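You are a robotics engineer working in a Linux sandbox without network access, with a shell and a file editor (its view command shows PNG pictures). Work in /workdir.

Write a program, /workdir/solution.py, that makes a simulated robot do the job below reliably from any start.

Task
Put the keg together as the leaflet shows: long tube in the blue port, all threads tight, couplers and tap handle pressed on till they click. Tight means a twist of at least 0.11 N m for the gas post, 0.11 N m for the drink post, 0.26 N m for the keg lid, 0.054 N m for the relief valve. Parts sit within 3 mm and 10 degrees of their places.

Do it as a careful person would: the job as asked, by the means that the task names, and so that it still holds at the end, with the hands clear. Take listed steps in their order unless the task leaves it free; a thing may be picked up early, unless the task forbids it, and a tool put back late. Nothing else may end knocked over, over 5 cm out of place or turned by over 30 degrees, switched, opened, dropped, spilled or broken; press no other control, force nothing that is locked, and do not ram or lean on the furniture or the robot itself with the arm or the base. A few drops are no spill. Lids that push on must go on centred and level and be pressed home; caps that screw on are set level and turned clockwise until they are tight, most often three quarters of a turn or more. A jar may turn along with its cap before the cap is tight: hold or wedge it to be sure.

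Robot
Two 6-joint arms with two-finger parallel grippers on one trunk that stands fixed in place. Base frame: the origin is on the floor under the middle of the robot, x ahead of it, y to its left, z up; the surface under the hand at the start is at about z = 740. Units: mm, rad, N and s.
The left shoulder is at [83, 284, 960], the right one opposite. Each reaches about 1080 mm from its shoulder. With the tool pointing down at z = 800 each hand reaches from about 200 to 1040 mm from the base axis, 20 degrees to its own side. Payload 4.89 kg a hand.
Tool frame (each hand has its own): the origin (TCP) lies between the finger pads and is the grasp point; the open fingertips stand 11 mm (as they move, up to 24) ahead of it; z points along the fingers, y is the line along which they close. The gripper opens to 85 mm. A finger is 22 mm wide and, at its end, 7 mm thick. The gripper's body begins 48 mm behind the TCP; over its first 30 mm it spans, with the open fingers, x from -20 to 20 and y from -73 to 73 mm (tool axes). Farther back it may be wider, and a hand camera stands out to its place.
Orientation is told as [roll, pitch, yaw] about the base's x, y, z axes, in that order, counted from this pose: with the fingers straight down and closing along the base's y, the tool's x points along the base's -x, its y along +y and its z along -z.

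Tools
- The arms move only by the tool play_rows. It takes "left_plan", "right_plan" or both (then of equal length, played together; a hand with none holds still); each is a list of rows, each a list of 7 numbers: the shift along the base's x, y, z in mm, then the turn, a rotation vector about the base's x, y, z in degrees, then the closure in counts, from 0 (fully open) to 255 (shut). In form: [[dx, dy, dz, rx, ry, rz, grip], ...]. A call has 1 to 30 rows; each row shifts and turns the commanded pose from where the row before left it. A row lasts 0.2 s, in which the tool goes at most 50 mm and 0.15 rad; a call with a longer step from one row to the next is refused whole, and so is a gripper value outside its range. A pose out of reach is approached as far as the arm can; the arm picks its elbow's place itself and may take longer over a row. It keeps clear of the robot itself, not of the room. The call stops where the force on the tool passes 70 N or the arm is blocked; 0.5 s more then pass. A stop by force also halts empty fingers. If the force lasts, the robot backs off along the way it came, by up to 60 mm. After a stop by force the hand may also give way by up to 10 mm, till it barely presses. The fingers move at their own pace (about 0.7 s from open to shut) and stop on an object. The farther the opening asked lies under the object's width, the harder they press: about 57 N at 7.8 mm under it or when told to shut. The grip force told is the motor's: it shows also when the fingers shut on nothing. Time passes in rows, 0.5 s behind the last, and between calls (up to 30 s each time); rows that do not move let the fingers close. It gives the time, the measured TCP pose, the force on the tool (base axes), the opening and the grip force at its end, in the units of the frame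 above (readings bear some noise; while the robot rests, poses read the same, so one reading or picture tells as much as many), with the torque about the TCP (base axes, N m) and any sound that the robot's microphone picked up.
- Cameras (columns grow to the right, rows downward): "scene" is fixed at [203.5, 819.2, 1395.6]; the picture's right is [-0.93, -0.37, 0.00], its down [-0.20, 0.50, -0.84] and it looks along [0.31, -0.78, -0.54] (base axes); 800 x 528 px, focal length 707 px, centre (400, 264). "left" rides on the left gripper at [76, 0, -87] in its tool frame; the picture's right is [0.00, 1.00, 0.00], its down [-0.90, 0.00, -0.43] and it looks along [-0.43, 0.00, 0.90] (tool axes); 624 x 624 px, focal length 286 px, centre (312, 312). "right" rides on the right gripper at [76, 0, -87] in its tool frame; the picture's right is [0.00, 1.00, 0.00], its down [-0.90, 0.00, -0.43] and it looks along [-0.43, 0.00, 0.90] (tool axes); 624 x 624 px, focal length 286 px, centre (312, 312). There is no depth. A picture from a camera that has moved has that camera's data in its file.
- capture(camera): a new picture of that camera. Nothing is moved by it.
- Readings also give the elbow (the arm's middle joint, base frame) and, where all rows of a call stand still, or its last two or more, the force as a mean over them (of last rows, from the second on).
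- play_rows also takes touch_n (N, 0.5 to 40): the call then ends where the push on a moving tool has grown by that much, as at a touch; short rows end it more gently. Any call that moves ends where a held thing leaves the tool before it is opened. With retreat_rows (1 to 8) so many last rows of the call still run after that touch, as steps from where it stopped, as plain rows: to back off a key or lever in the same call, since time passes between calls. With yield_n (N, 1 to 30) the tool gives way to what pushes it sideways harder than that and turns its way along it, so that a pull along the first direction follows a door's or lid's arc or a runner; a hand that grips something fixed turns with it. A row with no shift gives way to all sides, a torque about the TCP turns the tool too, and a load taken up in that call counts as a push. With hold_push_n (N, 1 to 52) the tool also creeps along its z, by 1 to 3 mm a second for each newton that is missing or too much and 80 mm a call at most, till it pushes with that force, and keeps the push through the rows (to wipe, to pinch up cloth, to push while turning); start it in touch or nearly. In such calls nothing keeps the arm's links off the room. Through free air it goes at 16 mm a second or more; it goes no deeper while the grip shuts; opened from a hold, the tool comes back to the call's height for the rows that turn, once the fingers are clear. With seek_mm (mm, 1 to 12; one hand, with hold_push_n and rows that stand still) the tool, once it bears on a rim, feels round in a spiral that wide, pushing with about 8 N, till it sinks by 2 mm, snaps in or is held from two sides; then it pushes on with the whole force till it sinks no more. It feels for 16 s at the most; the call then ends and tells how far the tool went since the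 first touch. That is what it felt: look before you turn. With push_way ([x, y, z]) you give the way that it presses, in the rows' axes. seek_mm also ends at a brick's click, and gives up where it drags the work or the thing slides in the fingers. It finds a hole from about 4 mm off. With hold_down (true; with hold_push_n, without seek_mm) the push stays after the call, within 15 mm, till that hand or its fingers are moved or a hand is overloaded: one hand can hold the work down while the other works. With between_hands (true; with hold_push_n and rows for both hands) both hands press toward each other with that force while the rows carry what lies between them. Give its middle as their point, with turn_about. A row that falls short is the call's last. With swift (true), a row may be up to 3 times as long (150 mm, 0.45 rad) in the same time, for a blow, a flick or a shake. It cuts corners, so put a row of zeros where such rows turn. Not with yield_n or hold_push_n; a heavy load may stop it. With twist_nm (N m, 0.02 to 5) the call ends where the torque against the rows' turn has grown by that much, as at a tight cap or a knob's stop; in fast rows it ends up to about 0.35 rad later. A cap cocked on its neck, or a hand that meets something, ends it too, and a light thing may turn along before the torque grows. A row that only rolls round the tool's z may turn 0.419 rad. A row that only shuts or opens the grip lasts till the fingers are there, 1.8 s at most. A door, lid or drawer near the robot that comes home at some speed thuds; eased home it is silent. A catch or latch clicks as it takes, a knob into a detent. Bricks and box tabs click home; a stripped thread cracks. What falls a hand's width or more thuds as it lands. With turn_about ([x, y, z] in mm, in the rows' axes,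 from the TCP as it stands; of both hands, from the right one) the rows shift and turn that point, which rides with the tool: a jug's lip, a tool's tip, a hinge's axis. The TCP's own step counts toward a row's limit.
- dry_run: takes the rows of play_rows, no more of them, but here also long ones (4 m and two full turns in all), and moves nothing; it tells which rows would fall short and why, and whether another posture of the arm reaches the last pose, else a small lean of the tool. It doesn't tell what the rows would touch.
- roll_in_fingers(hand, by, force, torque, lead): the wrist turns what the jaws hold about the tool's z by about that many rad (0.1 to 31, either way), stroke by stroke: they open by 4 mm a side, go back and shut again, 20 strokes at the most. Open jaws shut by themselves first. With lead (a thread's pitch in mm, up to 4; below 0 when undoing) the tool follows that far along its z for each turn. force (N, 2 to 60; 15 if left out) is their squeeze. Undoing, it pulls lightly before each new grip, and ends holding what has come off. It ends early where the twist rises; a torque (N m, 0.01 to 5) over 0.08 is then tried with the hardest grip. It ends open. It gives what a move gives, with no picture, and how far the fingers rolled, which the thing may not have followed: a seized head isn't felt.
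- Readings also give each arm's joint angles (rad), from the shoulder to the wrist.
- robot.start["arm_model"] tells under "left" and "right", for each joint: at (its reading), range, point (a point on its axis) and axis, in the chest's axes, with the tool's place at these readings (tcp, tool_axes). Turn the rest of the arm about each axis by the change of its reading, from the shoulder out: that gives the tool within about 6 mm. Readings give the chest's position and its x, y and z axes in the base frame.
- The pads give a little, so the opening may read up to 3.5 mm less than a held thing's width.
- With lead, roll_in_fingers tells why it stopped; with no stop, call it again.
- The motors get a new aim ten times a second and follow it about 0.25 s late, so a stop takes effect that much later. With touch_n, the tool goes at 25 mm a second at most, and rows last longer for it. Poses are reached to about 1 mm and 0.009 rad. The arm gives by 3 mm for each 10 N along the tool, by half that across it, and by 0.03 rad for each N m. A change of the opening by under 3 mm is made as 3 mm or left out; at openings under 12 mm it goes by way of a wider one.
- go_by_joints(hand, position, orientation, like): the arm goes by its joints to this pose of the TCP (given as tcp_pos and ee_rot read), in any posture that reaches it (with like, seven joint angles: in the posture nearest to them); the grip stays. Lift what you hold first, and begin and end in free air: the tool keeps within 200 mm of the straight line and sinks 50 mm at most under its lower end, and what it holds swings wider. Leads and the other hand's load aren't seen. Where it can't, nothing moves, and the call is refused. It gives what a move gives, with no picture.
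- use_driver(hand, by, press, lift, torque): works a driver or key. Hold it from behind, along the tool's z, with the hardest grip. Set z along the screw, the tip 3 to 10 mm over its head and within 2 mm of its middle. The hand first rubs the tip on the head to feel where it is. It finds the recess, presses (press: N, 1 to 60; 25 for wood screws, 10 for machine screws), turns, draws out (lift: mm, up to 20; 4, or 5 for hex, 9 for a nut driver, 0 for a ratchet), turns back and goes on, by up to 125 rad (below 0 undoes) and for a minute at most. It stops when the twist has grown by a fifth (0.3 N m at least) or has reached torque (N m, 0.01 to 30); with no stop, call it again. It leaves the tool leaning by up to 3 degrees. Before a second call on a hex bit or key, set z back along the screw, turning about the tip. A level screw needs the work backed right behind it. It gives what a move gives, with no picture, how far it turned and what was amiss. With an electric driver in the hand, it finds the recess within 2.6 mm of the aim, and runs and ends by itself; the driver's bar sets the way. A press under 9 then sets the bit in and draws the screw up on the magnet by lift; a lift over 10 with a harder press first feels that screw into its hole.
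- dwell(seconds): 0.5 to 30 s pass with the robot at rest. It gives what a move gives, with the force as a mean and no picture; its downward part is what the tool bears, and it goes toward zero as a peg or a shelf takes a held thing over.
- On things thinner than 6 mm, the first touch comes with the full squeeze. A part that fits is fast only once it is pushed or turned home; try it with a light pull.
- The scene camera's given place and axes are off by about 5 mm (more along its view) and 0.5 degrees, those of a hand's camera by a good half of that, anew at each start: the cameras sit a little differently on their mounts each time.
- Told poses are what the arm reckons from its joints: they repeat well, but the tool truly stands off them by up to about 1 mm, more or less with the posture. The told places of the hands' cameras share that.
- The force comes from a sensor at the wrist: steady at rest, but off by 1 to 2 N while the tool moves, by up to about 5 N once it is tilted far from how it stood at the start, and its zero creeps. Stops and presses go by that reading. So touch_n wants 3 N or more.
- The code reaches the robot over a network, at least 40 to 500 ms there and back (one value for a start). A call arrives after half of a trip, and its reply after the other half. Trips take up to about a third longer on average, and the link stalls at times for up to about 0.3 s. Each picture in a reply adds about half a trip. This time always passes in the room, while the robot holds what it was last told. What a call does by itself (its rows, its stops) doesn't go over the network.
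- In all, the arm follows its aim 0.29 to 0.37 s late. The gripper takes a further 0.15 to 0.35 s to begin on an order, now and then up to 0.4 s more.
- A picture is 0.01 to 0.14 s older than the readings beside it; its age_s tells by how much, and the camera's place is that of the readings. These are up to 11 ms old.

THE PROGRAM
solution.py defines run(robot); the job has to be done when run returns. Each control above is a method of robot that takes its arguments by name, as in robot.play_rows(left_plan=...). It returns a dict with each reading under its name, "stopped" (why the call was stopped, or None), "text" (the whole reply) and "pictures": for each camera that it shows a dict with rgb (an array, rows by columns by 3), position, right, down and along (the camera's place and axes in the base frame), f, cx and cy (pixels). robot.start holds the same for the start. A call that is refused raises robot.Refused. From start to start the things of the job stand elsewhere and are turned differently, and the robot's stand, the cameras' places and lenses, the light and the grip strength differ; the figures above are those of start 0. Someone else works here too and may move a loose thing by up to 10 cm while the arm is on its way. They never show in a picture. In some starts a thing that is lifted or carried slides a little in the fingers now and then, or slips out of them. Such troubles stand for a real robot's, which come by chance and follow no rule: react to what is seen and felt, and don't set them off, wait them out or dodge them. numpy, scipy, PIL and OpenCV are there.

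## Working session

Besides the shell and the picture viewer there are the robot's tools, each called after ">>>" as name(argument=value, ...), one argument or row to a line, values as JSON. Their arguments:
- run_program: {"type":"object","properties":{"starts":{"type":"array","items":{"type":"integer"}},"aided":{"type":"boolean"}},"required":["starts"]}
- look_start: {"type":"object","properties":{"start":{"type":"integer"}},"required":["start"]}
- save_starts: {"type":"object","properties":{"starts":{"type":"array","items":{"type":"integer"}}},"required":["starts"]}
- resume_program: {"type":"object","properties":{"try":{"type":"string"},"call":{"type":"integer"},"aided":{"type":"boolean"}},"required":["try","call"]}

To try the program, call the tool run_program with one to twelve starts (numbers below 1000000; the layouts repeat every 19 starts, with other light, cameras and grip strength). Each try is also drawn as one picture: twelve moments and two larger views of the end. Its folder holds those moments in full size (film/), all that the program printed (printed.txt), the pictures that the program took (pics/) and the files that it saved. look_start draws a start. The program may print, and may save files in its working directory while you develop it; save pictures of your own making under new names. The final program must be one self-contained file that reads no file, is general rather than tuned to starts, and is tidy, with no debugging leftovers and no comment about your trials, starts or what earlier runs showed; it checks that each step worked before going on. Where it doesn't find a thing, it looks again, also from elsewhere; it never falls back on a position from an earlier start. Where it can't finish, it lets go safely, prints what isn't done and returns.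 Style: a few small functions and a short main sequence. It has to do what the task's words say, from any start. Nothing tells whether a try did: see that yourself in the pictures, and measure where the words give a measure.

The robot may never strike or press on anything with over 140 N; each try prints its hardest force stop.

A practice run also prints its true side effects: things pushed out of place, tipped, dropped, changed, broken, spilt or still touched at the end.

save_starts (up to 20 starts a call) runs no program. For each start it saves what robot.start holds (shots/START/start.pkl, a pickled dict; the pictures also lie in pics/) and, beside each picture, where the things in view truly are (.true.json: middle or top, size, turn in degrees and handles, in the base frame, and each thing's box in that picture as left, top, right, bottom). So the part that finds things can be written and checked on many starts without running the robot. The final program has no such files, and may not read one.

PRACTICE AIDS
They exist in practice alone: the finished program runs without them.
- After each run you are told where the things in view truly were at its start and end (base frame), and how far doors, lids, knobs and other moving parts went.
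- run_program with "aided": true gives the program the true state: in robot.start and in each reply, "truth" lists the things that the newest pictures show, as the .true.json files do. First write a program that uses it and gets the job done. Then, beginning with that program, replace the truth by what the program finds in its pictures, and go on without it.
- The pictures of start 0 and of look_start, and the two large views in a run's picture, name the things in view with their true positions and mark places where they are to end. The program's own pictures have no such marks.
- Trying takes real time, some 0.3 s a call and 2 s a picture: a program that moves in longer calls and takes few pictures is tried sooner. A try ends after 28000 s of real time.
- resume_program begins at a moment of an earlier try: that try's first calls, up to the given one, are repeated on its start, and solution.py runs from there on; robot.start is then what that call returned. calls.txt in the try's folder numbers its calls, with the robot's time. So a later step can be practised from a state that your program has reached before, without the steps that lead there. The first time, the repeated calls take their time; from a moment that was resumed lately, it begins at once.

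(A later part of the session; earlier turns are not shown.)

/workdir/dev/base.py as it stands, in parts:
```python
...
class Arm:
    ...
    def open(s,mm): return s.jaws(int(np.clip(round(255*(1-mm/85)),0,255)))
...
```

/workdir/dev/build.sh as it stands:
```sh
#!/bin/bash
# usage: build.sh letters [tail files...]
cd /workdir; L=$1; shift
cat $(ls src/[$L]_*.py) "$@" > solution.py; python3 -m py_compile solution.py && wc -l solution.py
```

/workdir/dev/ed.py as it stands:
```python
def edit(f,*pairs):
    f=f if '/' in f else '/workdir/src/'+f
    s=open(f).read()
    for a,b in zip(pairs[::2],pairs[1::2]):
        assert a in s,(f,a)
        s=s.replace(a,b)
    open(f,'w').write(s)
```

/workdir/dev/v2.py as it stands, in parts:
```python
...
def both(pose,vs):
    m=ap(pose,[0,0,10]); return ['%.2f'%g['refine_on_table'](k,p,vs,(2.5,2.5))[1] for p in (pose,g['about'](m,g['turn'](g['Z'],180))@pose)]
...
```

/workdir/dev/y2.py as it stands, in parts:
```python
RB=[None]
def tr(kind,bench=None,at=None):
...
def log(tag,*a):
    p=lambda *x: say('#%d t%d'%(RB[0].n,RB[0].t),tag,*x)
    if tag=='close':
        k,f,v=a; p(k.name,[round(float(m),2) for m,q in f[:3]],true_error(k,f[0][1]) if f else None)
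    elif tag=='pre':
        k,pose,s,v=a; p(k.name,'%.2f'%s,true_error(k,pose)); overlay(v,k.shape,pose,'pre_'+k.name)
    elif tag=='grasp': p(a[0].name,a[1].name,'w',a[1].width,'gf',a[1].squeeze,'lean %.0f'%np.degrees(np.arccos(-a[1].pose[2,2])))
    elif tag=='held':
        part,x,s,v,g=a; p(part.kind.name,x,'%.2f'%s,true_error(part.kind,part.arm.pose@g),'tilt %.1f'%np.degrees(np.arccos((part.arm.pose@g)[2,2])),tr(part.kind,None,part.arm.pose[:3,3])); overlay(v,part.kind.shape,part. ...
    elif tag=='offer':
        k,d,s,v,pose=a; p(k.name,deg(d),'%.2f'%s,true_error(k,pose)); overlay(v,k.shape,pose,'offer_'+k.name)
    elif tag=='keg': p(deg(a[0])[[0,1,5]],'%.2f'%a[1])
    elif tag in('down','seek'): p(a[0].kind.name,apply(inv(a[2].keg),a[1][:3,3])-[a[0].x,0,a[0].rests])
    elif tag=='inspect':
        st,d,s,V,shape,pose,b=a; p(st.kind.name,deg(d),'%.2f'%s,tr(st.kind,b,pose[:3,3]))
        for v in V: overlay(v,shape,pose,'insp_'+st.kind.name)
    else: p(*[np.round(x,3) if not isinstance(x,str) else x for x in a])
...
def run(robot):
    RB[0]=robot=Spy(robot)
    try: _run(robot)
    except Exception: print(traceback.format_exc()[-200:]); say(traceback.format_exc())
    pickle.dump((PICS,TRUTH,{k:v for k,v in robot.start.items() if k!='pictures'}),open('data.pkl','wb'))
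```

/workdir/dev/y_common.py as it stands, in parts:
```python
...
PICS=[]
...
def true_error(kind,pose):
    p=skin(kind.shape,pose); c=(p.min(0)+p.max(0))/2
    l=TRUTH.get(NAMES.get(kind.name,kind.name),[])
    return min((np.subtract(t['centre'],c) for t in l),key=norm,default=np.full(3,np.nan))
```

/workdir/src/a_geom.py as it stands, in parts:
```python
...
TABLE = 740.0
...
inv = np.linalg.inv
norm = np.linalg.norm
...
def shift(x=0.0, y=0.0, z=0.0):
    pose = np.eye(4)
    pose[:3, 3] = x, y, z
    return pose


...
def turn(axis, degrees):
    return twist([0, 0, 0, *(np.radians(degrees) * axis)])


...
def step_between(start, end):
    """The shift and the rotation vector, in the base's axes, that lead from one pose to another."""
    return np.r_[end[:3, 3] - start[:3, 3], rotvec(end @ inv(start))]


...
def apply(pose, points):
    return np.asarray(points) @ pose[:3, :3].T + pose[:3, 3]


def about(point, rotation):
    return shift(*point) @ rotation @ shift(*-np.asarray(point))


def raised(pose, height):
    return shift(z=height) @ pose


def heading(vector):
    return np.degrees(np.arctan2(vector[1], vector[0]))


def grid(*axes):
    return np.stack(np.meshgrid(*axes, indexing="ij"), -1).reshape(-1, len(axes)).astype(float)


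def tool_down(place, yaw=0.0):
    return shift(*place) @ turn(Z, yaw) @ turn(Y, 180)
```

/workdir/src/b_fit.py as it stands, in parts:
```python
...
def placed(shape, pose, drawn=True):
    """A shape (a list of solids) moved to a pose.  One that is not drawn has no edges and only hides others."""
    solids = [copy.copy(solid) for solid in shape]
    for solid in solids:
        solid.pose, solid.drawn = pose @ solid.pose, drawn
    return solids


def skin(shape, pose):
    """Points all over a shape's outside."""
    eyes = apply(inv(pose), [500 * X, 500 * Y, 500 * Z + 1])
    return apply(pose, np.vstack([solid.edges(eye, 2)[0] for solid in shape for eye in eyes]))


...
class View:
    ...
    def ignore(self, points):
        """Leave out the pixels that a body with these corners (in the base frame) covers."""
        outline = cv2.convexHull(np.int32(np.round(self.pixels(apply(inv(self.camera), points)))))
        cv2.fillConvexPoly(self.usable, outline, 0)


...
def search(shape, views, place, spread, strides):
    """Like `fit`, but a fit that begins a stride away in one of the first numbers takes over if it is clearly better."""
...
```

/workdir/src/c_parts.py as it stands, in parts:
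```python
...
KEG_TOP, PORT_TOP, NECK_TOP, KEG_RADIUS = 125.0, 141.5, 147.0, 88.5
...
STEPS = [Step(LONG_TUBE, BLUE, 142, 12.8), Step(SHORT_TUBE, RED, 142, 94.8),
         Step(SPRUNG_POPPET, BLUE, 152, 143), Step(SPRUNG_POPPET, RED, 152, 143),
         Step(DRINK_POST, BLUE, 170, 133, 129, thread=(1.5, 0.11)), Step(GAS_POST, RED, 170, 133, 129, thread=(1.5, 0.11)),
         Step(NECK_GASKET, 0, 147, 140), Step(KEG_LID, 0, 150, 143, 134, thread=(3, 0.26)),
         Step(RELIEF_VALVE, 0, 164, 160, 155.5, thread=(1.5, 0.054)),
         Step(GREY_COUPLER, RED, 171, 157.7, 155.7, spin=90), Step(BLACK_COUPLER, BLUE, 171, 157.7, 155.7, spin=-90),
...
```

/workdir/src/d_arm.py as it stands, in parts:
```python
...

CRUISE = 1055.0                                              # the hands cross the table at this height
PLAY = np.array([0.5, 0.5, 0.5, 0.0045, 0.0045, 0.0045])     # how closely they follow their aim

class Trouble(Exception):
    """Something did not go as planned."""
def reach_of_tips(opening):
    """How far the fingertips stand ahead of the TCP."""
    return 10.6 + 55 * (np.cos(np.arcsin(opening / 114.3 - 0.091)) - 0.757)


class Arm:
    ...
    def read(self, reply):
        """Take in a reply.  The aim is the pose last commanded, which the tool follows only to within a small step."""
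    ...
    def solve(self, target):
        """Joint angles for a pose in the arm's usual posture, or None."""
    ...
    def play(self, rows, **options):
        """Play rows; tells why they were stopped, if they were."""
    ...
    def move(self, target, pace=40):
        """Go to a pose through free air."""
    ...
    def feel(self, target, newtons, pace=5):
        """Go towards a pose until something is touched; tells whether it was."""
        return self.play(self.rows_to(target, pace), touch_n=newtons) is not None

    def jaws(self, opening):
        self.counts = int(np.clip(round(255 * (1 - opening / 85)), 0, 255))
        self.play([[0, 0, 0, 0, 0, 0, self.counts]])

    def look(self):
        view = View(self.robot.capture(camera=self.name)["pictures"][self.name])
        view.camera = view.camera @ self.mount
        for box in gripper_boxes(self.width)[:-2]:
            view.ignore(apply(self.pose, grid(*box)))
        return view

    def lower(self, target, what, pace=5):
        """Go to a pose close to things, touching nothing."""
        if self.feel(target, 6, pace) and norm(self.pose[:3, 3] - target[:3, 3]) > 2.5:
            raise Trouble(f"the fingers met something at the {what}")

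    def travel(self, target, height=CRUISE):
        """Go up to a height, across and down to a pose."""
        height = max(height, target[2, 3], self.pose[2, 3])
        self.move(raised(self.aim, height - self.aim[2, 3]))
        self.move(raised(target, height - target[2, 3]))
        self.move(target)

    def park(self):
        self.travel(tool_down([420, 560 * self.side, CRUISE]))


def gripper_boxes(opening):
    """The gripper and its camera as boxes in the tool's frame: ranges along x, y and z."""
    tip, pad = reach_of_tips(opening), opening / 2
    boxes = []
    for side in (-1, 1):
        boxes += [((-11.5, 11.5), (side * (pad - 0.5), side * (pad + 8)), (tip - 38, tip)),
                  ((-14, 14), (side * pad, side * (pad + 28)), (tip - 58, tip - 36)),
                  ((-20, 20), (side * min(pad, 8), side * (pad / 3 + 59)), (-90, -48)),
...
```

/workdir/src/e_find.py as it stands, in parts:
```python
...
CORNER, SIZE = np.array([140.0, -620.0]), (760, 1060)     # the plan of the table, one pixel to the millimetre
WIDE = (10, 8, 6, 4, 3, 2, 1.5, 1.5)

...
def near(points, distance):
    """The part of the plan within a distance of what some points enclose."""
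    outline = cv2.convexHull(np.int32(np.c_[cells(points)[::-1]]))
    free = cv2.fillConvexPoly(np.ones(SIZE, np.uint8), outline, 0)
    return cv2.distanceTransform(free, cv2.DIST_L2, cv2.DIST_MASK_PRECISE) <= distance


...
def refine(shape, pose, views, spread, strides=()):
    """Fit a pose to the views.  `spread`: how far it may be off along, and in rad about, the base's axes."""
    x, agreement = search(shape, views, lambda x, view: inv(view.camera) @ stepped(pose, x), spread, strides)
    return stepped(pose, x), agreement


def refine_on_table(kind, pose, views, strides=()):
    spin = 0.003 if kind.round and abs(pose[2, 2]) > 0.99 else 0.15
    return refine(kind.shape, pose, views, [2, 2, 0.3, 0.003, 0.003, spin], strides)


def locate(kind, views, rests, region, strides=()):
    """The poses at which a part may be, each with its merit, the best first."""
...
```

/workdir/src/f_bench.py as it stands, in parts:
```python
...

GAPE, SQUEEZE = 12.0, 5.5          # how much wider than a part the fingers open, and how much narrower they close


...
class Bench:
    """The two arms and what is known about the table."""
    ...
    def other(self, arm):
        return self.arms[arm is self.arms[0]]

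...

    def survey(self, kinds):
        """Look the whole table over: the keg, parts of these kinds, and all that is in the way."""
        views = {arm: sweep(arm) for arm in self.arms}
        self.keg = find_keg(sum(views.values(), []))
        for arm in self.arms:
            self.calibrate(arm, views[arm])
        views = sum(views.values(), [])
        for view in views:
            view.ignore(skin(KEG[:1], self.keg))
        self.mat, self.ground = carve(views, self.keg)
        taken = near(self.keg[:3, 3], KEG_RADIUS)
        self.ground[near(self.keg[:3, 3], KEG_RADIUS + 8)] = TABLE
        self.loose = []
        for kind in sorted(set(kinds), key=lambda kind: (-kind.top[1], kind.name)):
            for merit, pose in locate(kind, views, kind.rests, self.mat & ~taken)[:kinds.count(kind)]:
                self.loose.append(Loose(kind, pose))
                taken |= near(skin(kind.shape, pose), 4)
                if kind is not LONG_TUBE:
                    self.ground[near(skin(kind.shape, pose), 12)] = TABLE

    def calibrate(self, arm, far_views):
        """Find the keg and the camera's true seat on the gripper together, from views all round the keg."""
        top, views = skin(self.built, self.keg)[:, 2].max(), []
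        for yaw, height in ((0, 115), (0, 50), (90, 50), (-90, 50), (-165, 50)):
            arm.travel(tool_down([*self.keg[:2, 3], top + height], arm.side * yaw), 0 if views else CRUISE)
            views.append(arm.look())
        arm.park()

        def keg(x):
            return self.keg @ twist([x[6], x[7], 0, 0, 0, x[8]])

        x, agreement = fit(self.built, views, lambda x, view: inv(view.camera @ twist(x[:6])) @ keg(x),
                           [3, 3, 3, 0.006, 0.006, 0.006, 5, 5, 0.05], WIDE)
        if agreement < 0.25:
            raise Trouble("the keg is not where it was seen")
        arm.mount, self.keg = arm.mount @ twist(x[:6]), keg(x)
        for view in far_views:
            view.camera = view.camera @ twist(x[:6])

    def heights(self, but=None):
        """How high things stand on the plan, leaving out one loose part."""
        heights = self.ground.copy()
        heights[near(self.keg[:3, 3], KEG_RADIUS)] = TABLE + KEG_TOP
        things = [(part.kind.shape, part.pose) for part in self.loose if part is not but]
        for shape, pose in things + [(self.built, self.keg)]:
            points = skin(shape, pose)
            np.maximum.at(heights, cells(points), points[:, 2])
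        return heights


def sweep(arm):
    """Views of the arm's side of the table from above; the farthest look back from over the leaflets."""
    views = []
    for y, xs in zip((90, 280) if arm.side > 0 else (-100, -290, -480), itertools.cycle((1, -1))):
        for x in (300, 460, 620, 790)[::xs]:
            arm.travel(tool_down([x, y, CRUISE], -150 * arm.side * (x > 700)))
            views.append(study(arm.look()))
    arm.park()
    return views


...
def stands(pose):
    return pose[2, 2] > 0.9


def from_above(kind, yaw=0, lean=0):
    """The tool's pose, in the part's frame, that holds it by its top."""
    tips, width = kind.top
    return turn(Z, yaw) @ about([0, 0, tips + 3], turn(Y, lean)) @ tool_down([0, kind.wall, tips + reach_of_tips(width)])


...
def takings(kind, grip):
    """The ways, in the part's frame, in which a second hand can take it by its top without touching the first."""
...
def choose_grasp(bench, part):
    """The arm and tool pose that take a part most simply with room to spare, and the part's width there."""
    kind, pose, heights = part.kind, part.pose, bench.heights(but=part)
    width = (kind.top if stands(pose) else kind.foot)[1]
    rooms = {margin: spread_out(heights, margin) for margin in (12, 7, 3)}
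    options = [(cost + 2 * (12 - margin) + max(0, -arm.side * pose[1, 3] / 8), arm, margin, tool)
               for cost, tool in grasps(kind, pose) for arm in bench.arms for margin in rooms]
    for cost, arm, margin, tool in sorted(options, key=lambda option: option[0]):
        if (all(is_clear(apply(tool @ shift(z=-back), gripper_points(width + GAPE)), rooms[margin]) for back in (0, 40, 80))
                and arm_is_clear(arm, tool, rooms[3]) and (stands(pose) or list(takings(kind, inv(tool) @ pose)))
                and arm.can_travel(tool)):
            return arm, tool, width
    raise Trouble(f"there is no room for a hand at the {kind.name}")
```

```bash
cd /workdir; cp -r src dev/src_020; cat > src/g_work.py <<'E'


# ---------------------------------------------------------------- fetching a part

def spot_again(part, view):
    """Correct a part's pose from a close view.  A lying part may also point another way than it seemed to."""
    kind, pose = part.kind, part.pose
    part.pose, agreement = refine_on_table(kind, pose, [view], (3, 3))
    if kind.round and not stands(pose):
        turned = (about(apply(pose, [0, 0, kind.mark]), turn(Z, yaw)) @ pose for yaw in range(45, 360, 45))
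        rival, better = max((refine_on_table(kind, pose, [view]) for pose in turned), key=lambda result: result[1])
        log("rival", agreement, better)
        if better > agreement + 0.05:
            part.pose, agreement = rival, better
    log("pre", kind, part.pose, agreement, view)
    if agreement < SEEN:
        raise Trouble(f"the {kind.name} is not where it was seen")


def approach(arm, part, tool, width):
    """Bring the open fingers round a part, looking on the way.  Tells whether it lies as the grasp was planned for."""
    points, planned = skin(part.kind.shape, np.eye(4)), part.pose
    clear = apply(planned, points)[:, 2].max() - apply(tool, [0, 0, reach_of_tips(width)])[2] + 8
    arm.jaws(width + GAPE)
    arm.travel(tool @ shift(z=-HOVER))
    for back in (HOVER, clear + 35, clear, 0):
        goal = part.pose @ inv(planned) @ tool
        arm.lower(raised(goal, tool[2, 3] - goal[2, 3]) @ shift(z=-back), part.kind.name)
        spot_again(part, arm.look())
        if norm(apply(part.pose, points) - apply(planned, points), axis=1).max() > 7:
            arm.move(tool @ shift(z=-HOVER))
            return False
    return True


def grasp(arm, part, pose, width):
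    """Close the fingers on a part that is at this pose; they draw it to their middle."""
    arm.jaws(width - SQUEEZE)
    log("grasp", part.kind, arm)
    if not arm.grips() or arm.width > width + 5:
        raise Trouble(f"the fingers missed the {part.kind.name}")
    part.arm, part.grip = arm, inv(arm.pose) @ pose
    part.grip[1, 3] -= apply(part.grip, [0, 0, part.kind.foot[0]])[1] + part.kind.wall


def pick_up(bench, part):
    for _ in range(4):
        bench.park()
        arm, tool, width = choose_grasp(bench, part)
        if approach(arm, part, tool, width):
            grasp(arm, part, part.pose, width)
            return arm.move(raised(arm.pose, 30), pace=15)
    raise Trouble(f"the {part.kind.name} does not stay in one place")


def check_grip(part, slide=2.0):
    """Look how the part sits in the fingers, where it may have turned or slid by about so far.  Gives the view."""
    arm, kind, view = part.arm, part.kind, part.arm.look()
    pads = [0, 0, reach_of_tips(arm.width) - 5]

    def grip(x):
        return shift(*x[:3]) @ about(pads, turn(Y, x[3])) @ part.grip @ turn(Z, x[4])

    x, agreement = search(kind.shape, [view], lambda x, view: inv(view.camera) @ arm.pose @ grip(x),
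                          [2, 1, slide + 0.01, 1 + slide, 0.01 if kind.round else 4], (2, 1.5, 1.5 * slide, 3 * slide))
    log("held", part, x, agreement, view, grip(x))
    if agreement < SEEN or not arm.grips():
        raise Trouble(f"the {kind.name} is not in the fingers as it should be")
    part.grip = grip(x)
    return view


def hand_over(bench, step, part):
    """Pass a part that is held from the side to the other hand, which takes it by its top."""
    kind, giver = part.kind, part.arm
    taker = bench.other(giver)
    taker.jaws(kind.top[1] + GAPE)
    offer = shift(*bench.keg[:2, 3], CRUISE) @ turn(Z, 90 * taker.side) @ turn(Y, 45)
    offer = offer @ turn(Z, -heading(inv(part.grip)[:3, 2]))
    giver.move(raised(giver.pose, CRUISE - giver.pose[2, 3]))
    giver.move(offer @ inv(part.grip))
    check_grip(part)
    pose = giver.pose @ part.grip
    ways = [way for way in takings(kind, part.grip) if taker.solve(pose @ way) is not None
            and taker.solve(seat(bench, step, inv(way), step.rests)) is not None]
    if not ways:
        raise Trouble(f"the other hand cannot take the {kind.name}")
    way = min(ways, key=lambda way: (pose @ way)[0, 0])
    clear, views = kind.length - kind.top[0] + 6, []
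    taker.move(pose @ way @ shift(z=-clear - 100))
    for aside, back in ((45, clear + 50), (0, clear)):
        taker.move(pose @ way @ shift(-aside, 0, -back))
        views.append(taker.look())
    pose, agreement = refine(kind.shape, pose, views, [1.5, 1.5, 1.5, 0.02, 0.02, 0.02], (2.5, 2.5, 2.5))
    log("offer", kind, step_between(giver.pose @ part.grip, pose), agreement, views[-1], pose)
    if agreement < SEEN:
        raise Trouble(f"the {kind.name} is not seen in the fingers")
    taker.move(pose @ way @ shift(z=-clear))
    taker.lower(pose @ way, kind.name)
    grasp(taker, part, pose, kind.top[1])
    part.pose = part.pose if stands(part.pose) else shift(*apply(part.pose, [0, 0, kind.foot[0]])[:2], TABLE) @ turn(Z, heading(part.pose[:3, 2]))
    giver.withdraw()


def let_go(bench):
    """Take the hands away, and put what one of them holds back on the table."""
    held = [part for part in bench.loose if part.arm and part.arm.grips()]
    for arm in sorted(bench.arms, key=lambda arm: any(part.arm is arm for part in held)):
        for part in (part for part in held if part.arm is arm):
            arm.travel(raised(part.pose, 25) @ inv(part.grip))
            arm.feel(raised(part.pose, -10) @ inv(part.grip), 4, pace=2)
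        arm.withdraw()
    bench.loose = []


# ---------------------------------------------------------------- putting it on the keg

def seat(bench, step, grip, height):
    """The tool's pose that holds a step's part over its place, with its foot at this height."""
    pose = bench.keg @ step.pose(height)
    if not step.kind.spouted:
        pose = pose @ turn(Z, -heading(-(pose @ inv(grip))[:3, 0]))
    return pose @ inv(grip)


def follow_keg(bench, views, screen=()):
    """Correct the keg's pose from close views."""
    keg, agreement = refine([*bench.built, *screen], bench.keg, views, [2, 2, 0.01, 1e-4, 1e-4, 0.02], (2.5, 2.5))
    log("keg", step_between(bench.keg, keg), agreement)
    if agreement < SEEN:
        raise Trouble("the keg is not where it was seen")
    bench.keg = keg


def hover(bench, step, part, slide):
    """Hold the part over a step's place and look at both."""
    part.arm.travel(seat(bench, step, part.grip, step.meets + 15), 0)
    view = check_grip(part, slide)
    view.ignore(skin(part.kind.shape, part.arm.pose @ part.grip))
    follow_keg(bench, [view])


def touch_off(bench, step, part):
    """Touch the keg's flat top with the part's foot, which tells how far the part reaches out of the fingers."""
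    arm, aside = part.arm, shift(*bench.keg[:3, :3] @ [-step.x, -58 if step.spin < 0 else 58, 0])
    arm.travel(aside @ seat(bench, step, part.grip, step.meets + 15), 0)
    arm.lower(aside @ seat(bench, step, part.grip, KEG_TOP + 12), "keg")
    if not arm.feel(aside @ seat(bench, step, part.grip, KEG_TOP - 10), 4, pace=2):
        raise Trouble(f"the {part.kind.name} does not touch the keg")
    gap = (arm.pose @ part.grip)[2, 3] - TABLE - KEG_TOP
    log("gap", gap)
    part.grip = shift(z=gap) @ part.grip


def peck(bench, step, part):
    """Feel down to the part's rest; where it catches on a rim, try a little to each side.  Tells whether it is in."""
    arm, height = part.arm, step.meets + 2
    for radius, angle in [(0, 0), *itertools.product((0.9, 1.8), (0, 180, 60, 240, 120, 300))]:
        aside = shift(*apply(turn(Z, angle), radius * X))
        arm.move(aside @ seat(bench, step, part.grip, height + 2), pace=10)
        arm.feel(aside @ seat(bench, step, part.grip, step.rests - 2), 4, pace=2)
        height = (arm.pose @ part.grip)[2, 3] - TABLE
        log("down", step, arm.pose @ part.grip, bench)
        if height < step.rests + (4.5 if part.kind.wall else 3):
            return True
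    return False


def set_down(bench, step, part):
    """Lower the part on to its place till it rests there, and let go."""
    arm, kind = part.arm, part.kind
    arm.travel(seat(bench, step, part.grip, step.meets + 15))
    for _ in range(2):
        hover(bench, step, part, 2)
        if kind.shape[0].outline[:, 0].max() < 20:
            touch_off(bench, step, part)
            hover(bench, step, part, 0)
        if peck(bench, step, part):
            arm.jaws(kind.top[1] + GAPE)
            return bench.loose.remove(part)
    raise Trouble(f"the {kind.name} does not go into its place")


def inspect(bench, arm, step, height):
    """Look from two sides whether a step's part stands in its place at this height.  Gives its pose on the keg."""
    kind, views = step.kind, []
    top = TABLE + step.rests + kind.length
    for yaw in (0, 90 * arm.side):
        arm.travel(tool_down([*apply(bench.keg, [step.x, 0, 0])[:2], top + 45], yaw), 0)
        views.append(arm.look())
    follow_keg(bench, views, placed(kind.shape, step.pose(height), drawn=False))
    shape, spin = kind.shape + placed(bench.built, inv(step.pose(height)), drawn=False), 0 if kind.round else 0.3
    pose, agreement = refine(shape, bench.keg @ step.pose(height), views, [1, 1, 3, 0.02, 0.02, spin + 1e-3], (0, 0, 3, 0, 0, spin))
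    miss = step_between(step.pose(height), inv(bench.keg) @ pose)
    log("inspect", step, miss, agreement, views, shape, pose, bench)
    if agreement < SEEN or norm(miss[:2]) > 3 or pose[2, 2] < 0.99 or kind.spouted and abs(miss[5]) > 0.14:
        raise Trouble(f"the {kind.name} does not sit in its place")
    return inv(bench.keg) @ pose


def screw(bench, arm, step):
    """Turn a part down its thread, then twist it till it has borne well over what counts as tight."""
    kind, (pitch, tight) = step.kind, step.thread
    arm.jaws(kind.top[1] + GAPE)
    arm.travel(seat(bench, step, inv(from_above(kind)), step.rests + kind.length - kind.top[0] + 6), 0)
    arm.lower(seat(bench, step, inv(from_above(kind)), step.rests), kind.name)
    for _ in range(4):
        arm.read(arm.robot.roll_in_fingers(hand=arm.name, by=20, force=25, torque=max(1.25 * tight, 0.09), lead=pitch))
        if arm.reply["stopped"]:
            break
    arm.jaws(kind.top[1] + GAPE)
    arm.move(seat(bench, step, inv(from_above(kind)), step.home))
    slack, borne = arm.read(arm.robot.dwell(seconds=0.5))[arm.name + "_moment"][2], 0
    arm.jaws(0)
    for _ in range(25):
        arm.play([[0, 0, 0, 0, 0, -1.5, 255]] + [[0, 0, 0, 0, 0, 0, 255]] * 3)
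        borne = arm.torque - slack
        if borne > 1.3 * tight + 0.025:
            break
    log("twist", _, borne)
    arm.jaws(kind.top[1] + GAPE)
    if borne < 1.3 * tight + 0.025:
        raise Trouble(f"the {kind.name} does not get tight")


def press(bench, arm, step):
    """Press a part with the shut fingertips till it clicks."""
    top = tool_down(apply(bench.keg, [step.x, 0, step.rests + step.kind.length + reach_of_tips(0)]))
    arm.travel(raised(top, 10), 0)
    arm.jaws(0)
    arm.sounds.clear()
    arm.feel(raised(top, -6), 4, pace=2)
    for _ in range(20):
        if "snap" in arm.sounds or arm.force[2] > 54:
            break
        arm.play([[0, 0, -0.75, 0, 0, 0, 255]] * 2 + [[0, 0, 0, 0, 0, 0, 255]] * 2)
    log("press", arm.force, arm.pose[2, 3] - top[2, 3])
    arm.move(raised(top, 15), pace=10)
    if "snap" not in arm.sounds:
        raise Trouble(f"the {step.kind.name} does not click")


def bring(bench, step):
    """Fetch a step's part and set it on the keg.  Gives the arm that did."""
    part = next((part for part in bench.loose if part.kind is step.kind), None)
    if part is None:
        raise Trouble(f"the {step.kind.name} is not to be seen")
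    pick_up(bench, part)
    if not stands(part.pose):
        hand_over(bench, step, part)
    set_down(bench, step, part)
    return part.arm


def fasten(bench, arm, step):
    """Screw or press a part home, if it needs that, and see that it is there."""
    pose = inspect(bench, arm, step, step.rests)
    if step.home != step.rests:
        (screw if step.thread else press)(bench, arm, step)
        pose = inspect(bench, arm, step, step.home)
    if abs(pose[2, 3] - step.home) > 2.8:
        raise Trouble(f"the {step.kind.name} is not home")
    bench.built += placed(step.kind.shape, shift(step.x, 0, step.home) @ turn(Z, heading(pose[:3, 0])))


def run(robot):
    bench, to_do, fitter = Bench(robot), list(STEPS), None
    for attempt in range(ATTEMPTS + 1):
        try:
            let_go(bench)
            if not to_do or attempt == ATTEMPTS:
                break
            bench.survey([step.kind for step in to_do[bool(fitter):]], (0, 50, -50)[attempt % 3])
            while to_do:
                if fitter:
                    fitter.travel(tool_down(apply(bench.keg, [0, 0, CRUISE - TABLE]))) if fitter.pose[2, 3] > CRUISE - 5 else None
                fitter = fitter or bring(bench, to_do[0])
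                fasten(bench, fitter, to_do[0])
                to_do, fitter = to_do[1:], None
        except (Trouble, robot.Refused) as trouble:
            print("Trouble:", trouble)
            log("trouble", str(trouble))
    print("Not done: " + ", ".join(step.kind.name for step in to_do) if to_do else "The keg is put together.")
E
cd dev; python3 - <<'E'
from ed import edit
edit('g_work.py',"""                if fitter:
                    fitter.travel(tool_down(apply(bench.keg, [0, 0, CRUISE - TABLE]))) if fitter.pose[2, 3] > CRUISE - 5 else None
""","",
"for attempt in range(ATTEMPTS + 1):","for attempt in range(ATTEMPTS + 1):")
edit('d_arm.py',"""    def look(self):""","""    def grips(self):
        return self.squeeze > 2 and self.width > 3

    def look(self):""",
"""        self.travel(tool_down([420, 560 * self.side, CRUISE]))
""","""        self.travel(tool_down([420, 560 * self.side, CRUISE]))

    def withdraw(self):
        \"\"\"Loosen the grip, draw the fingers back and park.\"\"\"
        if self.grips():
            self.jaws(self.width + GAPE)
        if self.pose[2, 2] > -0.85:
            self.move(self.pose @ shift(z=-70))
        self.park()
""",
"PLAY = np","GAPE, SQUEEZE = 12.0, 5.5                                    # how much wider than a part they open, and narrower they shut\nPLAY = np",
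"the hands cross","the fingers cross")
edit('f_bench.py',"GAPE, SQUEEZE = 12.0, 5.5          # how much wider than a part the fingers open, and how much narrower they close\n","HOVER = 120.0            # a grasp is approached from this far back\nATTEMPTS = 8\n",
"def survey(self, kinds):","def survey(self, kinds, aside):","sweep(arm) for","sweep(arm, aside) for","def sweep(arm):","def sweep(arm, aside):","[x, y, CRUISE], -150","[x, y + aside, CRUISE], -150",
"for back in (0, 40, 80))","for back in (0, 40, 80, HOVER))",
"""            for merit, pose in locate(kind, views, kind.rests, self.mat & ~taken)[:kinds.count(kind)]:
""","""            found = locate(kind, views, kind.rests, self.mat & ~taken)
            log("found", kind, found)
            for merit, pose in found[:kinds.count(kind)]:
""","if agreement < 0.25:","log(\"cal\", agreement, x)\n        if agreement < SEEN:")
edit('e_find.py',"WIDE = (","SEEN = 0.25                                               # a thing is there if this share of its edges agrees\nWIDE = (")
E
python3 - <<'E'
from ed import edit
edit('/workdir/dev/y2.py',"""    if tag=='close':
        k,f,v=a; p(k.name,[round(float(m),2) for m,q in f[:3]],true_error(k,f[0][1]) if f else None)
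""","""    if tag=='found':
        k,f=a; p(k.name,[(round(float(m),3),round(float(norm(true_error(k,q))))) if np.isfinite(true_error(k,q)[0]) else round(float(m),3) for m,q in f[:3]])
""","k,pose,s,v=a; p(k.name","k,pose,s,v=a; FITS.append((RB[0].n,'table',k.name,[RB[0].n],pose)); p(k.name",
"part,x,s,v,g=a;","part,x,s,v,g=a; FITS.append((RB[0].n,'held',part.kind.name,[RB[0].n],part.arm.pose@g,part.arm.pose,part.grip));",
"st,d,s,V,shape,pose,b=a;","st,d,s,V,shape,pose,b=a; FITS.append((RB[0].n,'keg',st.kind.name,[q[0] for q in PICS[-2:]],pose,b.keg,STEPS.index(st)));",
"RB=[None]","RB=[None]; FITS=[]",
"    pickle.dump((PICS,","    pickle.dump(FITS,open('fits.pkl','wb'))\n    pickle.dump((PICS,")
E
cd ..; dev/build.sh a-g dev/y_common.py dev/y2.py; du -sh runs; df -h /workdir | tail -1
```

```text
1201 solution.py
3.1G	runs
/dev/vda        252G  4.6G   77G   6% /
```

```bash
cd /workdir/dev; python3 - <<'E'
from ed import edit
edit('g_work.py',"    part.pose = part.pose if stands(part.pose) else shift(*apply(part.pose, [0, 0, kind.foot[0]])[:2], TABLE) @ turn(Z, heading(part.pose[:3, 2]))\n",
"    part.pose = tool_down(bench.free_spot()) @ part.grip\n    part.pose[2, 3] = TABLE\n",
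"""    arm.move(raised(top, 15), pace=10)
""","""    arm.move(raised(top, 15), pace=10)
    arm.jaws(step.kind.top[1] + GAPE)
""","""    kind, (pitch, tight) = step.kind, step.thread
    arm.jaws(kind.top[1] + GAPE)
""","""    kind, (pitch, tight) = step.kind, step.thread
""")
edit('f_bench.py',"""        return heights

""","""        return heights

    def free_spot(self):
        \"\"\"The middle of the widest bare patch of the mat that both hands reach.\"\"\"
        bare = (self.heights() < TABLE + 5) & self.mat & near(grid((320, 640), (-220, 220)), 0)
        return [*CORNER + np.unravel_index(np.argmax(ndimage.distance_transform_edt(bare)), SIZE), TABLE]

""")
E
cd ..; dev/build.sh a-g dev/y_common.py dev/y2.py
```

```text
1207 solution.py
```

>>> run_program(
  starts=[0,6,40,41],
  aided=true,
)

```text
start 0: the program ran to its end; ended at 2225 s after 1055 calls; force stops 0; side effects: none; picture: runs/021_start0/film.png
truly, at the start (base frame, mm): small keg middle [465.0, -10.0, 813.0], turned -91.0 degrees; short gas tube middle [553.0, -145.0, 769.0], turned -102.0 degrees; sprung poppet middle [289.0, 254.0, 753.0], turned 114.0 degrees; long dip tube middle [533.0, 144.0, 813.0], turned -90.0 degrees; sprung poppet middle [496.0, 195.0, 753.0], turned -81.0 degrees; neck gasket middle [631.0, 125.0, 745.0], turned 166.0 degrees; gas post middle [284.0, 204.0, 751.0], turned -68.0 degrees; gas coupler middle [605.0, -243.0, 753.0], turned 17.0 degrees; drink post middle [614.0, 227.0, 751.0], turned 78.0 degrees; tap coupler middle [321.0, -13.0, 750.0], turned -40.0 degrees; keg lid middle [615.0, -141.0, 755.0], turned 115.0 degrees; relief valve middle [621.0, 27.0, 750.0], turned 78.0 degrees; tap handle middle [368.0, -185.0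, 750.0], turned 147.0 degrees; end panel middle [500.0, -336.0, 844.0], turned -90.0 degrees; end panel middle [500.0, -372.0, 844.0], turned -90.0 degrees; short divider middle [378.0, -336.0, 771.0], turned -90.0 degrees
truly, at the end (base frame, mm): small keg middle [464.0, -11.0, 813.0], turned -91.0 degrees; gas post middle [465.0, 51.0, 890.0], turned 95.0 degrees; gas coupler middle [472.0, 51.0, 918.0], turned -93.0 degrees; drink post middle [462.0, -73.0, 890.0], turned 89.0 degrees; tap coupler middle [444.0, -73.0, 924.0], turned -91.0 degrees; keg lid middle [464.0, -11.0, 889.0], turned 103.0 degrees; relief valve middle [464.0, -11.0, 908.0], turned 0.0 degrees; tap handle middle [462.0, -73.0, 967.0], turned -115.0 degrees; end panel middle [500.0, -372.0, 844.0], turned -90.0 degrees; side slat middle [440.0, -444.0, 771.0], turned 0.0 degrees; carrier base middle [445.0, -605.0, 746.0], turned -90.0 degrees; carrying handle middle [326.0, -605.0, 761.0], turned 0.0 degrees; side slat middle [440.0, -408.0, 771.0], turned 0.0 degrees; end panel middle [500.0, -336.0, 844.0], turned -90.0 degrees; handle rest middle [325.0, -605.0, 749.0], turned -90.0 degrees; handle knob middle [550.0, -545.0, 750.0], turned -90.0 degrees
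Trouble: the lid does not sit in its place
The keg is put together.

start 6: the program ran to its end; ended at 2535 s after 1186 calls; force stops 0; side effects: none; picture: runs/021_start6/film.png
truly, at the start (base frame, mm): small keg middle [536.0, -117.0, 813.0], turned -83.0 degrees; short gas tube middle [376.0, -19.0, 769.0], turned -131.0 degrees; sprung poppet middle [560.0, 100.0, 753.0], turned -5.0 degrees; long dip tube middle [618.0, 34.0, 813.0], turned -97.0 degrees; sprung poppet middle [409.0, -154.0, 753.0], turned 9.0 degrees; neck gasket middle [631.0, -263.0, 745.0], turned 100.0 degrees; gas post middle [519.0, 152.0, 751.0], turned 162.0 degrees; gas coupler middle [363.0, -292.0, 753.0], turned -126.0 degrees; drink post middle [399.0, 110.0, 751.0], turned 120.0 degrees; tap coupler middle [585.0, -357.0, 750.0], turned -22.0 degrees; keg lid middle [467.0, -263.0, 755.0], turned -84.0 degrees; relief valve middle [678.0, 60.0, 750.0], turned -173.0 degrees; tap handle middle [729.0, -54.0, 750.0], turned 167.0 degrees; end panel middle [600.0, -436.0, 844.0], turned -90.0 degrees; end panel middle [600.0, -472.0, 844.0], turned -90.0 degrees; short divider middle [478.0, -436.0, 771.0], turned -90.0 degrees
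truly, at the end (base frame, mm): small keg middle [535.0, -117.0, 813.0], turned 84.0 degrees; gas coupler middle [521.0, -177.0, 918.0], turned 77.0 degrees; drink post middle [542.0, -55.0, 890.0], turned -109.0 degrees; tap coupler middle [559.0, -58.0, 924.0], turned 82.0 degrees; keg lid middle [535.0, -117.0, 889.0], turned 74.0 degrees; relief valve middle [535.0, -117.0, 908.0], turned 90.0 degrees; tap handle middle [542.0, -55.0, 967.0], turned -113.0 degrees; small flask middle [430.0, 495.0, 781.0], turned -90.0 degrees; end panel middle [600.0, -472.0, 844.0], turned -90.0 degrees; short divider middle [478.0, -472.0, 771.0], turned -90.0 degrees; side slat middle [540.0, -544.0, 771.0], turned 0.0 degrees; side slat middle [540.0, -508.0, 771.0], turned 0.0 degrees; end panel middle [600.0, -436.0, 844.0], turned -90.0 degrees; short divider middle [478.0, -436.0, 771.0], turned -90.0 degrees; flask funnel middle [430.0, 410.0, 768.0], turned -90.0 degrees; carrying handle middle [426.0, -705.0, 761.0], turned 0.0 degrees
Trouble: the lid is not where it was seen
Trouble: the keg is not where it was seen
The keg is put together.

start 40: the program ran to its end; ended at 1836 s after 1015 calls; force stops 0; side effects: none; picture: runs/021_start40/film.png
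truly, at the start (base frame, mm): small keg middle [506.0, -83.0, 813.0], turned -88.0 degrees; short gas tube middle [628.0, -113.0, 769.0], turned 50.0 degrees; sprung poppet middle [605.0, 53.0, 753.0], turned 152.0 degrees; long dip tube middle [515.0, 63.0, 813.0], turned -94.0 degrees; sprung poppet middle [315.0, 88.0, 753.0], turned -4.0 degrees; neck gasket middle [374.0, -48.0, 745.0], turned 95.0 degrees; gas post middle [341.0, 180.0, 751.0], turned 162.0 degrees; gas coupler middle [570.0, -261.0, 753.0], turned -41.0 degrees; drink post middle [520.0, 141.0, 751.0], turned 122.0 degrees; tap coupler middle [303.0, -55.0, 750.0], turned -101.0 degrees; keg lid middle [451.0, -258.0, 755.0], turned 65.0 degrees; relief valve middle [481.0, -335.0, 750.0], turned -148.0 degrees; tap handle middle [335.0, -196.0, 750.0], turned 175.0 degrees; end panel middle [550.0, -386.0, 844.0], turned -90.0 degrees; end panel middle [550.0, -422.0, 844.0], turned -90.0 degrees; tube rack middle [442.0, 68.0, 757.0], turned -94.0 degrees
truly, at the end (base frame, mm): small keg middle [506.0, -83.0, 813.0], turned -88.0 degrees; short gas tube middle [628.0, -113.0, 769.0], turned 50.0 degrees; sprung poppet middle [605.0, 53.0, 753.0], turned 152.0 degrees; long dip tube middle [508.0, -145.0, 822.0], turned -106.0 degrees; sprung poppet middle [315.0, 88.0, 753.0], turned -4.0 degrees; gas post middle [341.0, 180.0, 751.0], turned 162.0 degrees; gas coupler middle [570.0, -261.0, 753.0], turned -41.0 degrees; drink post middle [520.0, 141.0, 751.0], turned 122.0 degrees; tap coupler middle [303.0, -55.0, 750.0], turned -101.0 degrees; keg lid middle [451.0, -258.0, 755.0], turned 65.0 degrees; relief valve middle [481.0, -335.0, 750.0], turned -148.0 degrees; tap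 handle middle [335.0, -196.0, 750.0], turned 175.0 degrees; end panel middle [550.0, -422.0, 844.0], turned -90.0 degrees; side slat middle [490.0, -494.0, 771.0], turned 0.0 degrees; side slat middle [490.0, -458.0, 771.0], turned 0.0 degrees; end panel middle [550.0, -386.0, 844.0], turned -90.0 degrees
Trouble: the short tube is not where it was seen
Trouble: the short tube is not where it was seen
Trouble: the short tube is not where it was seen
Trouble: the short tube is not where it was seen
Trouble: the short tube is not where it was seen
Trouble: the short tube is not where it was seen
Trouble: the short tube is not where it was seen
Trouble: the short tube is not where it was seen
Not done: short tube, poppet, poppet, drink post, gas post, gasket, lid, relief valve, gas coupler, tap coupler, tap handle

start 41: the program ran to its end; ended at 2837 s after 1367 calls; force stops 0; side effects: none; picture: runs/021_start41/film.png
truly, at the start (base frame, mm): small keg middle [504.0, -28.0, 813.0], turned -86.0 degrees; short gas tube middle [501.0, 222.0, 769.0], turned 2.0 degrees; sprung poppet middle [298.0, -97.0, 753.0], turned 166.0 degrees; long dip tube middle [566.0, 113.0, 813.0], turned -100.0 degrees; sprung poppet middle [387.0, 29.0, 753.0], turned -55.0 degrees; neck gasket middle [643.0, 18.0, 745.0], turned -177.0 degrees; gas post middle [361.0, 200.0, 751.0], turned -117.0 degrees; gas coupler middle [549.0, -250.0, 753.0], turned -116.0 degrees; drink post middle [676.0, 145.0, 751.0], turned -104.0 degrees; tap coupler middle [683.0, -69.0, 750.0], turned 56.0 degrees; keg lid middle [415.0, -197.0, 755.0], turned -151.0 degrees; relief valve middle [370.0, -13.0, 750.0], turned 48.0 degrees; tap handle middle [685.0,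 -274.0, 750.0], turned 108.0 degrees; end panel middle [550.0, -386.0, 844.0], turned -90.0 degrees; end panel middle [550.0, -422.0, 844.0], turned -90.0 degrees; tube rack middle [494.0, 125.0, 757.0], turned -100.0 degrees
truly, at the end (base frame, mm): small keg middle [503.0, -29.0, 813.0], turned -88.0 degrees; sprung poppet middle [501.0, 33.0, 897.0], turned 164.0 degrees; sprung poppet middle [505.0, -91.0, 897.0], turned -42.0 degrees; gas post middle [501.0, 33.0, 890.0], turned 90.0 degrees; gas coupler middle [549.0, -250.0, 753.0], turned -116.0 degrees; drink post middle [506.0, -91.0, 890.0], turned 96.0 degrees; tap coupler middle [683.0, -69.0, 750.0], turned 56.0 degrees; keg lid middle [503.0, -29.0, 889.0], turned -160.0 degrees; relief valve middle [370.0, -13.0, 750.0], turned 48.0 degrees; tap handle middle [685.0, -274.0, 750.0], turned 108.0 degrees; small flask middle [380.0, 545.0, 781.0], turned -90.0 degrees; end panel middle [550.0, -422.0, 844.0], turned -90.0 degrees; side slat middle [490.0, -494.0, 771.0], turned 0.0 degrees; flask funnel middle [380.0, 460.0, 768.0], turned -90.0 degrees; side slat middle [490.0, -458.0, 771.0], turned 0.0 degrees; end panel middle [550.0, -386.0, 844.0], turned -90.0 degrees
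Trouble: there is no room for a hand at the relief valve
Trouble: there is no room for a hand at the relief valve
Trouble: there is no room for a hand at the relief valve
Trouble: there is no room for a hand at the relief valve
Trouble: there is no room for a hand at the relief valve
Trouble: there is no room for a hand at the relief valve
Trouble: there is no room for a hand at the relief valve
Trouble: there is no room for a hand at the relief valve
Not done: relief valve, gas coupler, tap coupler, tap handle
```

```bash
cd /workdir; grep -n -A14 "inspect gasket" runs/021_start0/log.txt | cut -c1-230 | head -40; echo ======; grep -n -E "lid|roll|twist|trouble|keg \[" runs/021_start6/log.txt | sed -n '28,70p' | cut -c1-300
```

```text
124:#472 t988 inspect gasket [-0.14 -0.57  1.09 -0.89 -0.53 -0.  ] 0.60 T [-0.5 -0.2] z[140. 150.] tilt 0 yaw 166.0
125-   #476 dry_run every row is in reach
126-#483 t1011 pre lid 0.62 [ 0.45  0.07 -0.03]
127-#485 t1014 pre lid 0.59 [ 0.44 -0.13  0.01]
128-#487 t1017 pre lid 0.58 [ 0.74 -0.27  0.15]
129-#489 t1020 pre lid 0.59 [ 0.39 -0.09  0.22]
130-#490 t1022 grasp lid right w 56.8 gf 33.6 lean 0
131-#495 t1029 held lid [ 0.23  0.95  0.26 -0.   -0.  ] 0.55 [ 0.22 -0.6   0.49] tilt 0.1 T [465.0, -10.0, 920.0] z[165. 195.] tilt 0 yaw 115.0
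132-#495 t1029 keg [-0.67  0.38  0.08] 0.49
133-#497 t1035 down lid [-0.61  0.07 -0.22]
134-#504 t1043 keg [-0.14 -0.27 -0.03] 0.49
135-#504 t1043 inspect lid [-0.02  0.05 -0.15 -0.14 -0.25 -0.  ] 0.51 T [0.6 0.6] z[143. 173.] tilt 0 yaw 115.0
136-   #508 roll_in_fingers fingers rolled: 17.802 strokes: 7
137-   #509 roll_in_fingers fingers rolled: 1.065 strokes: 3 stopped: the twist at the wrist rose to the torque asked for
138-#514 t1155 twist 0 0.38
======
121:#470 t1008 keg [0.   0.12 0.02] 0.44
123:#480 t1024 keg [-0.18  0.11  0.15] 0.43
126:#494 t1048 pre lid 0.58 [-1.88  0.31  0.07]
127:#496 t1051 pre lid 0.05 [-40.73 -71.66   0.07]
128:#496 t1051 trouble the lid is not where it was seen
131:#596 t1227 found lid [(0.231, 2), (0.021, 80), (0.015, 500)]
137:#605 t1266 pre lid 0.57 [-0.93  0.72  0.2 ]
138:#607 t1270 pre lid 0.54 [-1.07  0.56  0.24]
139:#609 t1273 pre lid 0.47 [-0.54  0.59  0.3 ]
140:#611 t1276 pre lid 0.54 [-0.94  0.67  0.52]
141:#612 t1278 grasp lid right w 56.3 gf 41.8 lean 0
142:#618 t1288 held lid [ 0.24  0.19 -0.26 -0.14 -0.  ] 0.53 [-0.94 -0.34  0.08] tilt 0.3 T [537.0, -119.0, 920.0] z[165. 195.] tilt 0 yaw -83.0
143:#618 t1288 keg [-0.27  0.42  0.03] 0.48
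144:#620 t1293 down lid [-0.11  0.   -0.08]
145:#625 t1301 keg [ 0.29 -0.19 -0.01] 0.47
146:#625 t1301 inspect lid [-0.03  0.08 -0.17  0.11 -0.11 -0.  ] 0.47 T [-0.3 -1.5] z[143. 173.] tilt 0 yaw -83.0
147:   #631 roll_in_fingers fingers rolled: 17.977 strokes: 7
148:   #632 roll_in_fingers fingers rolled: 4.294 strokes: 5 stopped: the twist at the wrist rose to the torque asked for
149:#639 t1445 twist 0 0.47
150:#650 t1458 keg [-1.15  1.21 -0.5 ] 0.21
151:#650 t1458 trouble the keg is not where it was seen
158:#765 t1690 keg [0.17 0.01 0.01] 0.46
159:#765 t1690 inspect lid [-0.24 -0.32 -9.58 -0.58  0.55 -0.  ] 0.51 T [-0.2  1.4] z[134. 164.] tilt 0 yaw 78.0
160:   #769 roll_in_fingers fingers rolled: 0.0 strokes: 0 stopped: the grip shut on nothing
161:#779 t1718 twist 3 0.42
162:#785 t1726 keg [-0.2  -0.26 -0.23] 0.47
163:#785 t1726 inspect lid [-0.06 -0.17 -0.13 -0.45  0.23 -0.  ] 0.51 T [0.1 1.3] z[134. 164.] tilt 0 yaw 74.0
181:#851 t1840 keg [ 0.01 -0.02 -0.03] 0.49
184:#863 t1858 keg [ 0.   -0.14  0.01] 0.49
186:#872 t1872 keg [-0.16  0.08  0.04] 0.49
188:   #876 roll_in_fingers fingers rolled: 17.977 strokes: 7
189:   #877 roll_in_fingers fingers rolled: 0.506 strokes: 2 stopped: the twist at the wrist rose to the torque asked for
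190:#882 t1981 twist 0 0.28
191:#891 t1993 keg [ 0.23  0.16 -0.01] 0.49
203:#943 t2088 keg [-2.68 -0.19 -0.04] 0.47
206:#955 t2106 keg [-0.11 -0.21 -0.05] 0.47
208:#967 t2130 keg [-0.14  0.04  0.19] 0.48
212:#997 t2182 keg [ 0.17 -0.05  0.02] 0.48
224:#1050 t2280 keg [ 0.59 -0.41 -0.19] 0.45
227:#1059 t2296 keg [-0.33  0.12  0.01] 0.45
229:#1071 t2321 keg [ 0.13 -0.13  0.03] 0.43
233:#1095 t2365 keg [-0.01  0.02 -0.01] 0.42
249:#1148 t2456 keg [-0.03 -0.01  0.06] 0.50
```

```bash
cd /workdir; for s in 0 6 40 41; do grep -E "found" runs/021_start$s/log.txt | head -11 | cut -d' ' -f4- | tr '\n' ';'; echo; done; grep -E "short tube" runs/021_start40/log.txt | cut -c1-200 | head -8; grep -E "valve" runs/021_start41/log.txt | cut -c1-200 | head -5
```

```text
lid [(0.412, 0), (0.017, 95), (0.014, 108)];gas coupler [(0.12, 3), (0.099, 14), (0.031, 260)];tap coupler [(0.16, 9), (0.112, 26), (0.02, 596)];drink post [(0.061, 2), (0.014, 241), (0.014, 368)];gas post [(0.076, 3), (0.033, 1), (0.024, 567)];tap handle [(0.213, 1), (0.049, 204), (0.047, 168)];relief valve [(0.091, 4), (0.041, 560), (0.034, 576)];long tube [(0.274, 1), (0.04, 280), (0.023, 73)];short tube [(0.309, 1), (0.029, 224), (0.024, 308)];gasket [(0.413, 0), (0.018, 246), (0.013, 561)];poppet [(0.192, 1), (0.174, 1), (0.041, 653)];
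lid [(0.263, 2), (0.021, 114), (0.016, 484)];gas coupler [(0.112, 7), (0.095, 11), (0.028, 551)];tap coupler [(0.132, 4), (0.1, 32), (0.022, 156)];drink post [(0.075, 2), (0.014, 738), (0.014, 750)];gas post [(0.089, 3), (0.03, 654), (0.027, 2)];tap handle [(0.177, 2), (0.064, 553), (0.057, 521)];relief valve [(0.067, 5), (0.035, 689), (0.03, 679)];long tube [(0.249, 2), (0.022, 572), (0.02, 627)];short tube [(0.227, 1), (0.036, 268), (0.026, 516)];gasket [(0.478, 2), (0.018, 311), (0.017, 260)];poppet [(0.159, 2), (0.148, 1), (0.068, 564)];
lid [(0.276, 1), (0.017, 496), (0.014, 124)];gas coupler [(0.121, 6), (0.101, 10), (0.041, 409)];tap coupler [(0.13, 6), (0.091, 34), (0.021, 429)];drink post [(0.067, 2), (0.024, 183), (0.013, 711)];gas post [(0.085, 2), (0.021, 588), (0.018, 662)];tap handle [(0.223, 2), (0.054, 388), (0.052, 392)];relief valve [(0.094, 3), (0.036, 225), (0.035, 288)];long tube [(0.257, 0), (0.033, 197), (0.023, 187)];short tube [(0.386, 1), (0.034, 521), (0.022, 210)];gasket [(0.454, 0), (0.015, 119), (0.015, 146)];poppet [(0.207, 1), (0.181, 1), (0.044, 647)];
lid [(0.315, 2), (0.016, 473), (0.012, 466)];gas coupler [(0.112, 4), (0.094, 7), (0.046, 436)];tap coupler [(0.11, 8), (0.079, 29), (0.02, 457)];drink post [(0.038, 4), (0.026, 317), (0.017, 9)];gas post [(0.092, 3), (0.031, 580), (0.023, 612)];tap handle [(0.222, 2), (0.055, 355), (0.047, 235)];relief valve [(0.082, 2), (0.034, 551), (0.031, 566)];long tube [(0.276, 1), (0.021, 80), (0.019, 160)];short tube [(0.294, 1), (0.037, 883), (0.03, 124)];gasket [(0.418, 1), (0.017, 252), (0.016, 166)];poppet [(0.135, 1), (0.112, 2), (0.049, 393)];
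#104 t165 found short tube [(0.386, 1), (0.034, 521), (0.022, 210)]
#162 t289 pre short tube 0.54 [-0.88  0.72  0.72]
#164 t293 pre short tube 0.34 [-1.08  0.46  0.72]
#166 t296 pre short tube 0.12 [-0.77 -0.21  0.73]
#166 t296 trouble the short tube is not where it was seen
#269 t460 found short tube [(0.366, 1), (0.031, 537), (0.027, 462)]
#276 t498 pre short tube 0.50 [-0.72  0.89  0.72]
#278 t502 pre short tube 0.34 [-0.85  0.48  0.71]
#118 t204 found relief valve [(0.082, 2), (0.034, 551), (0.031, 566)]
#581 t1289 trouble there is no room for a hand at the relief valve
#690 t1479 found relief valve [(0.084, 4), (0.035, 553), (0.031, 568)]
#690 t1479 trouble there is no room for a hand at the relief valve
#795 t1693 found relief valve [(0.089, 3), (0.039, 554), (0.038, 563)]
```

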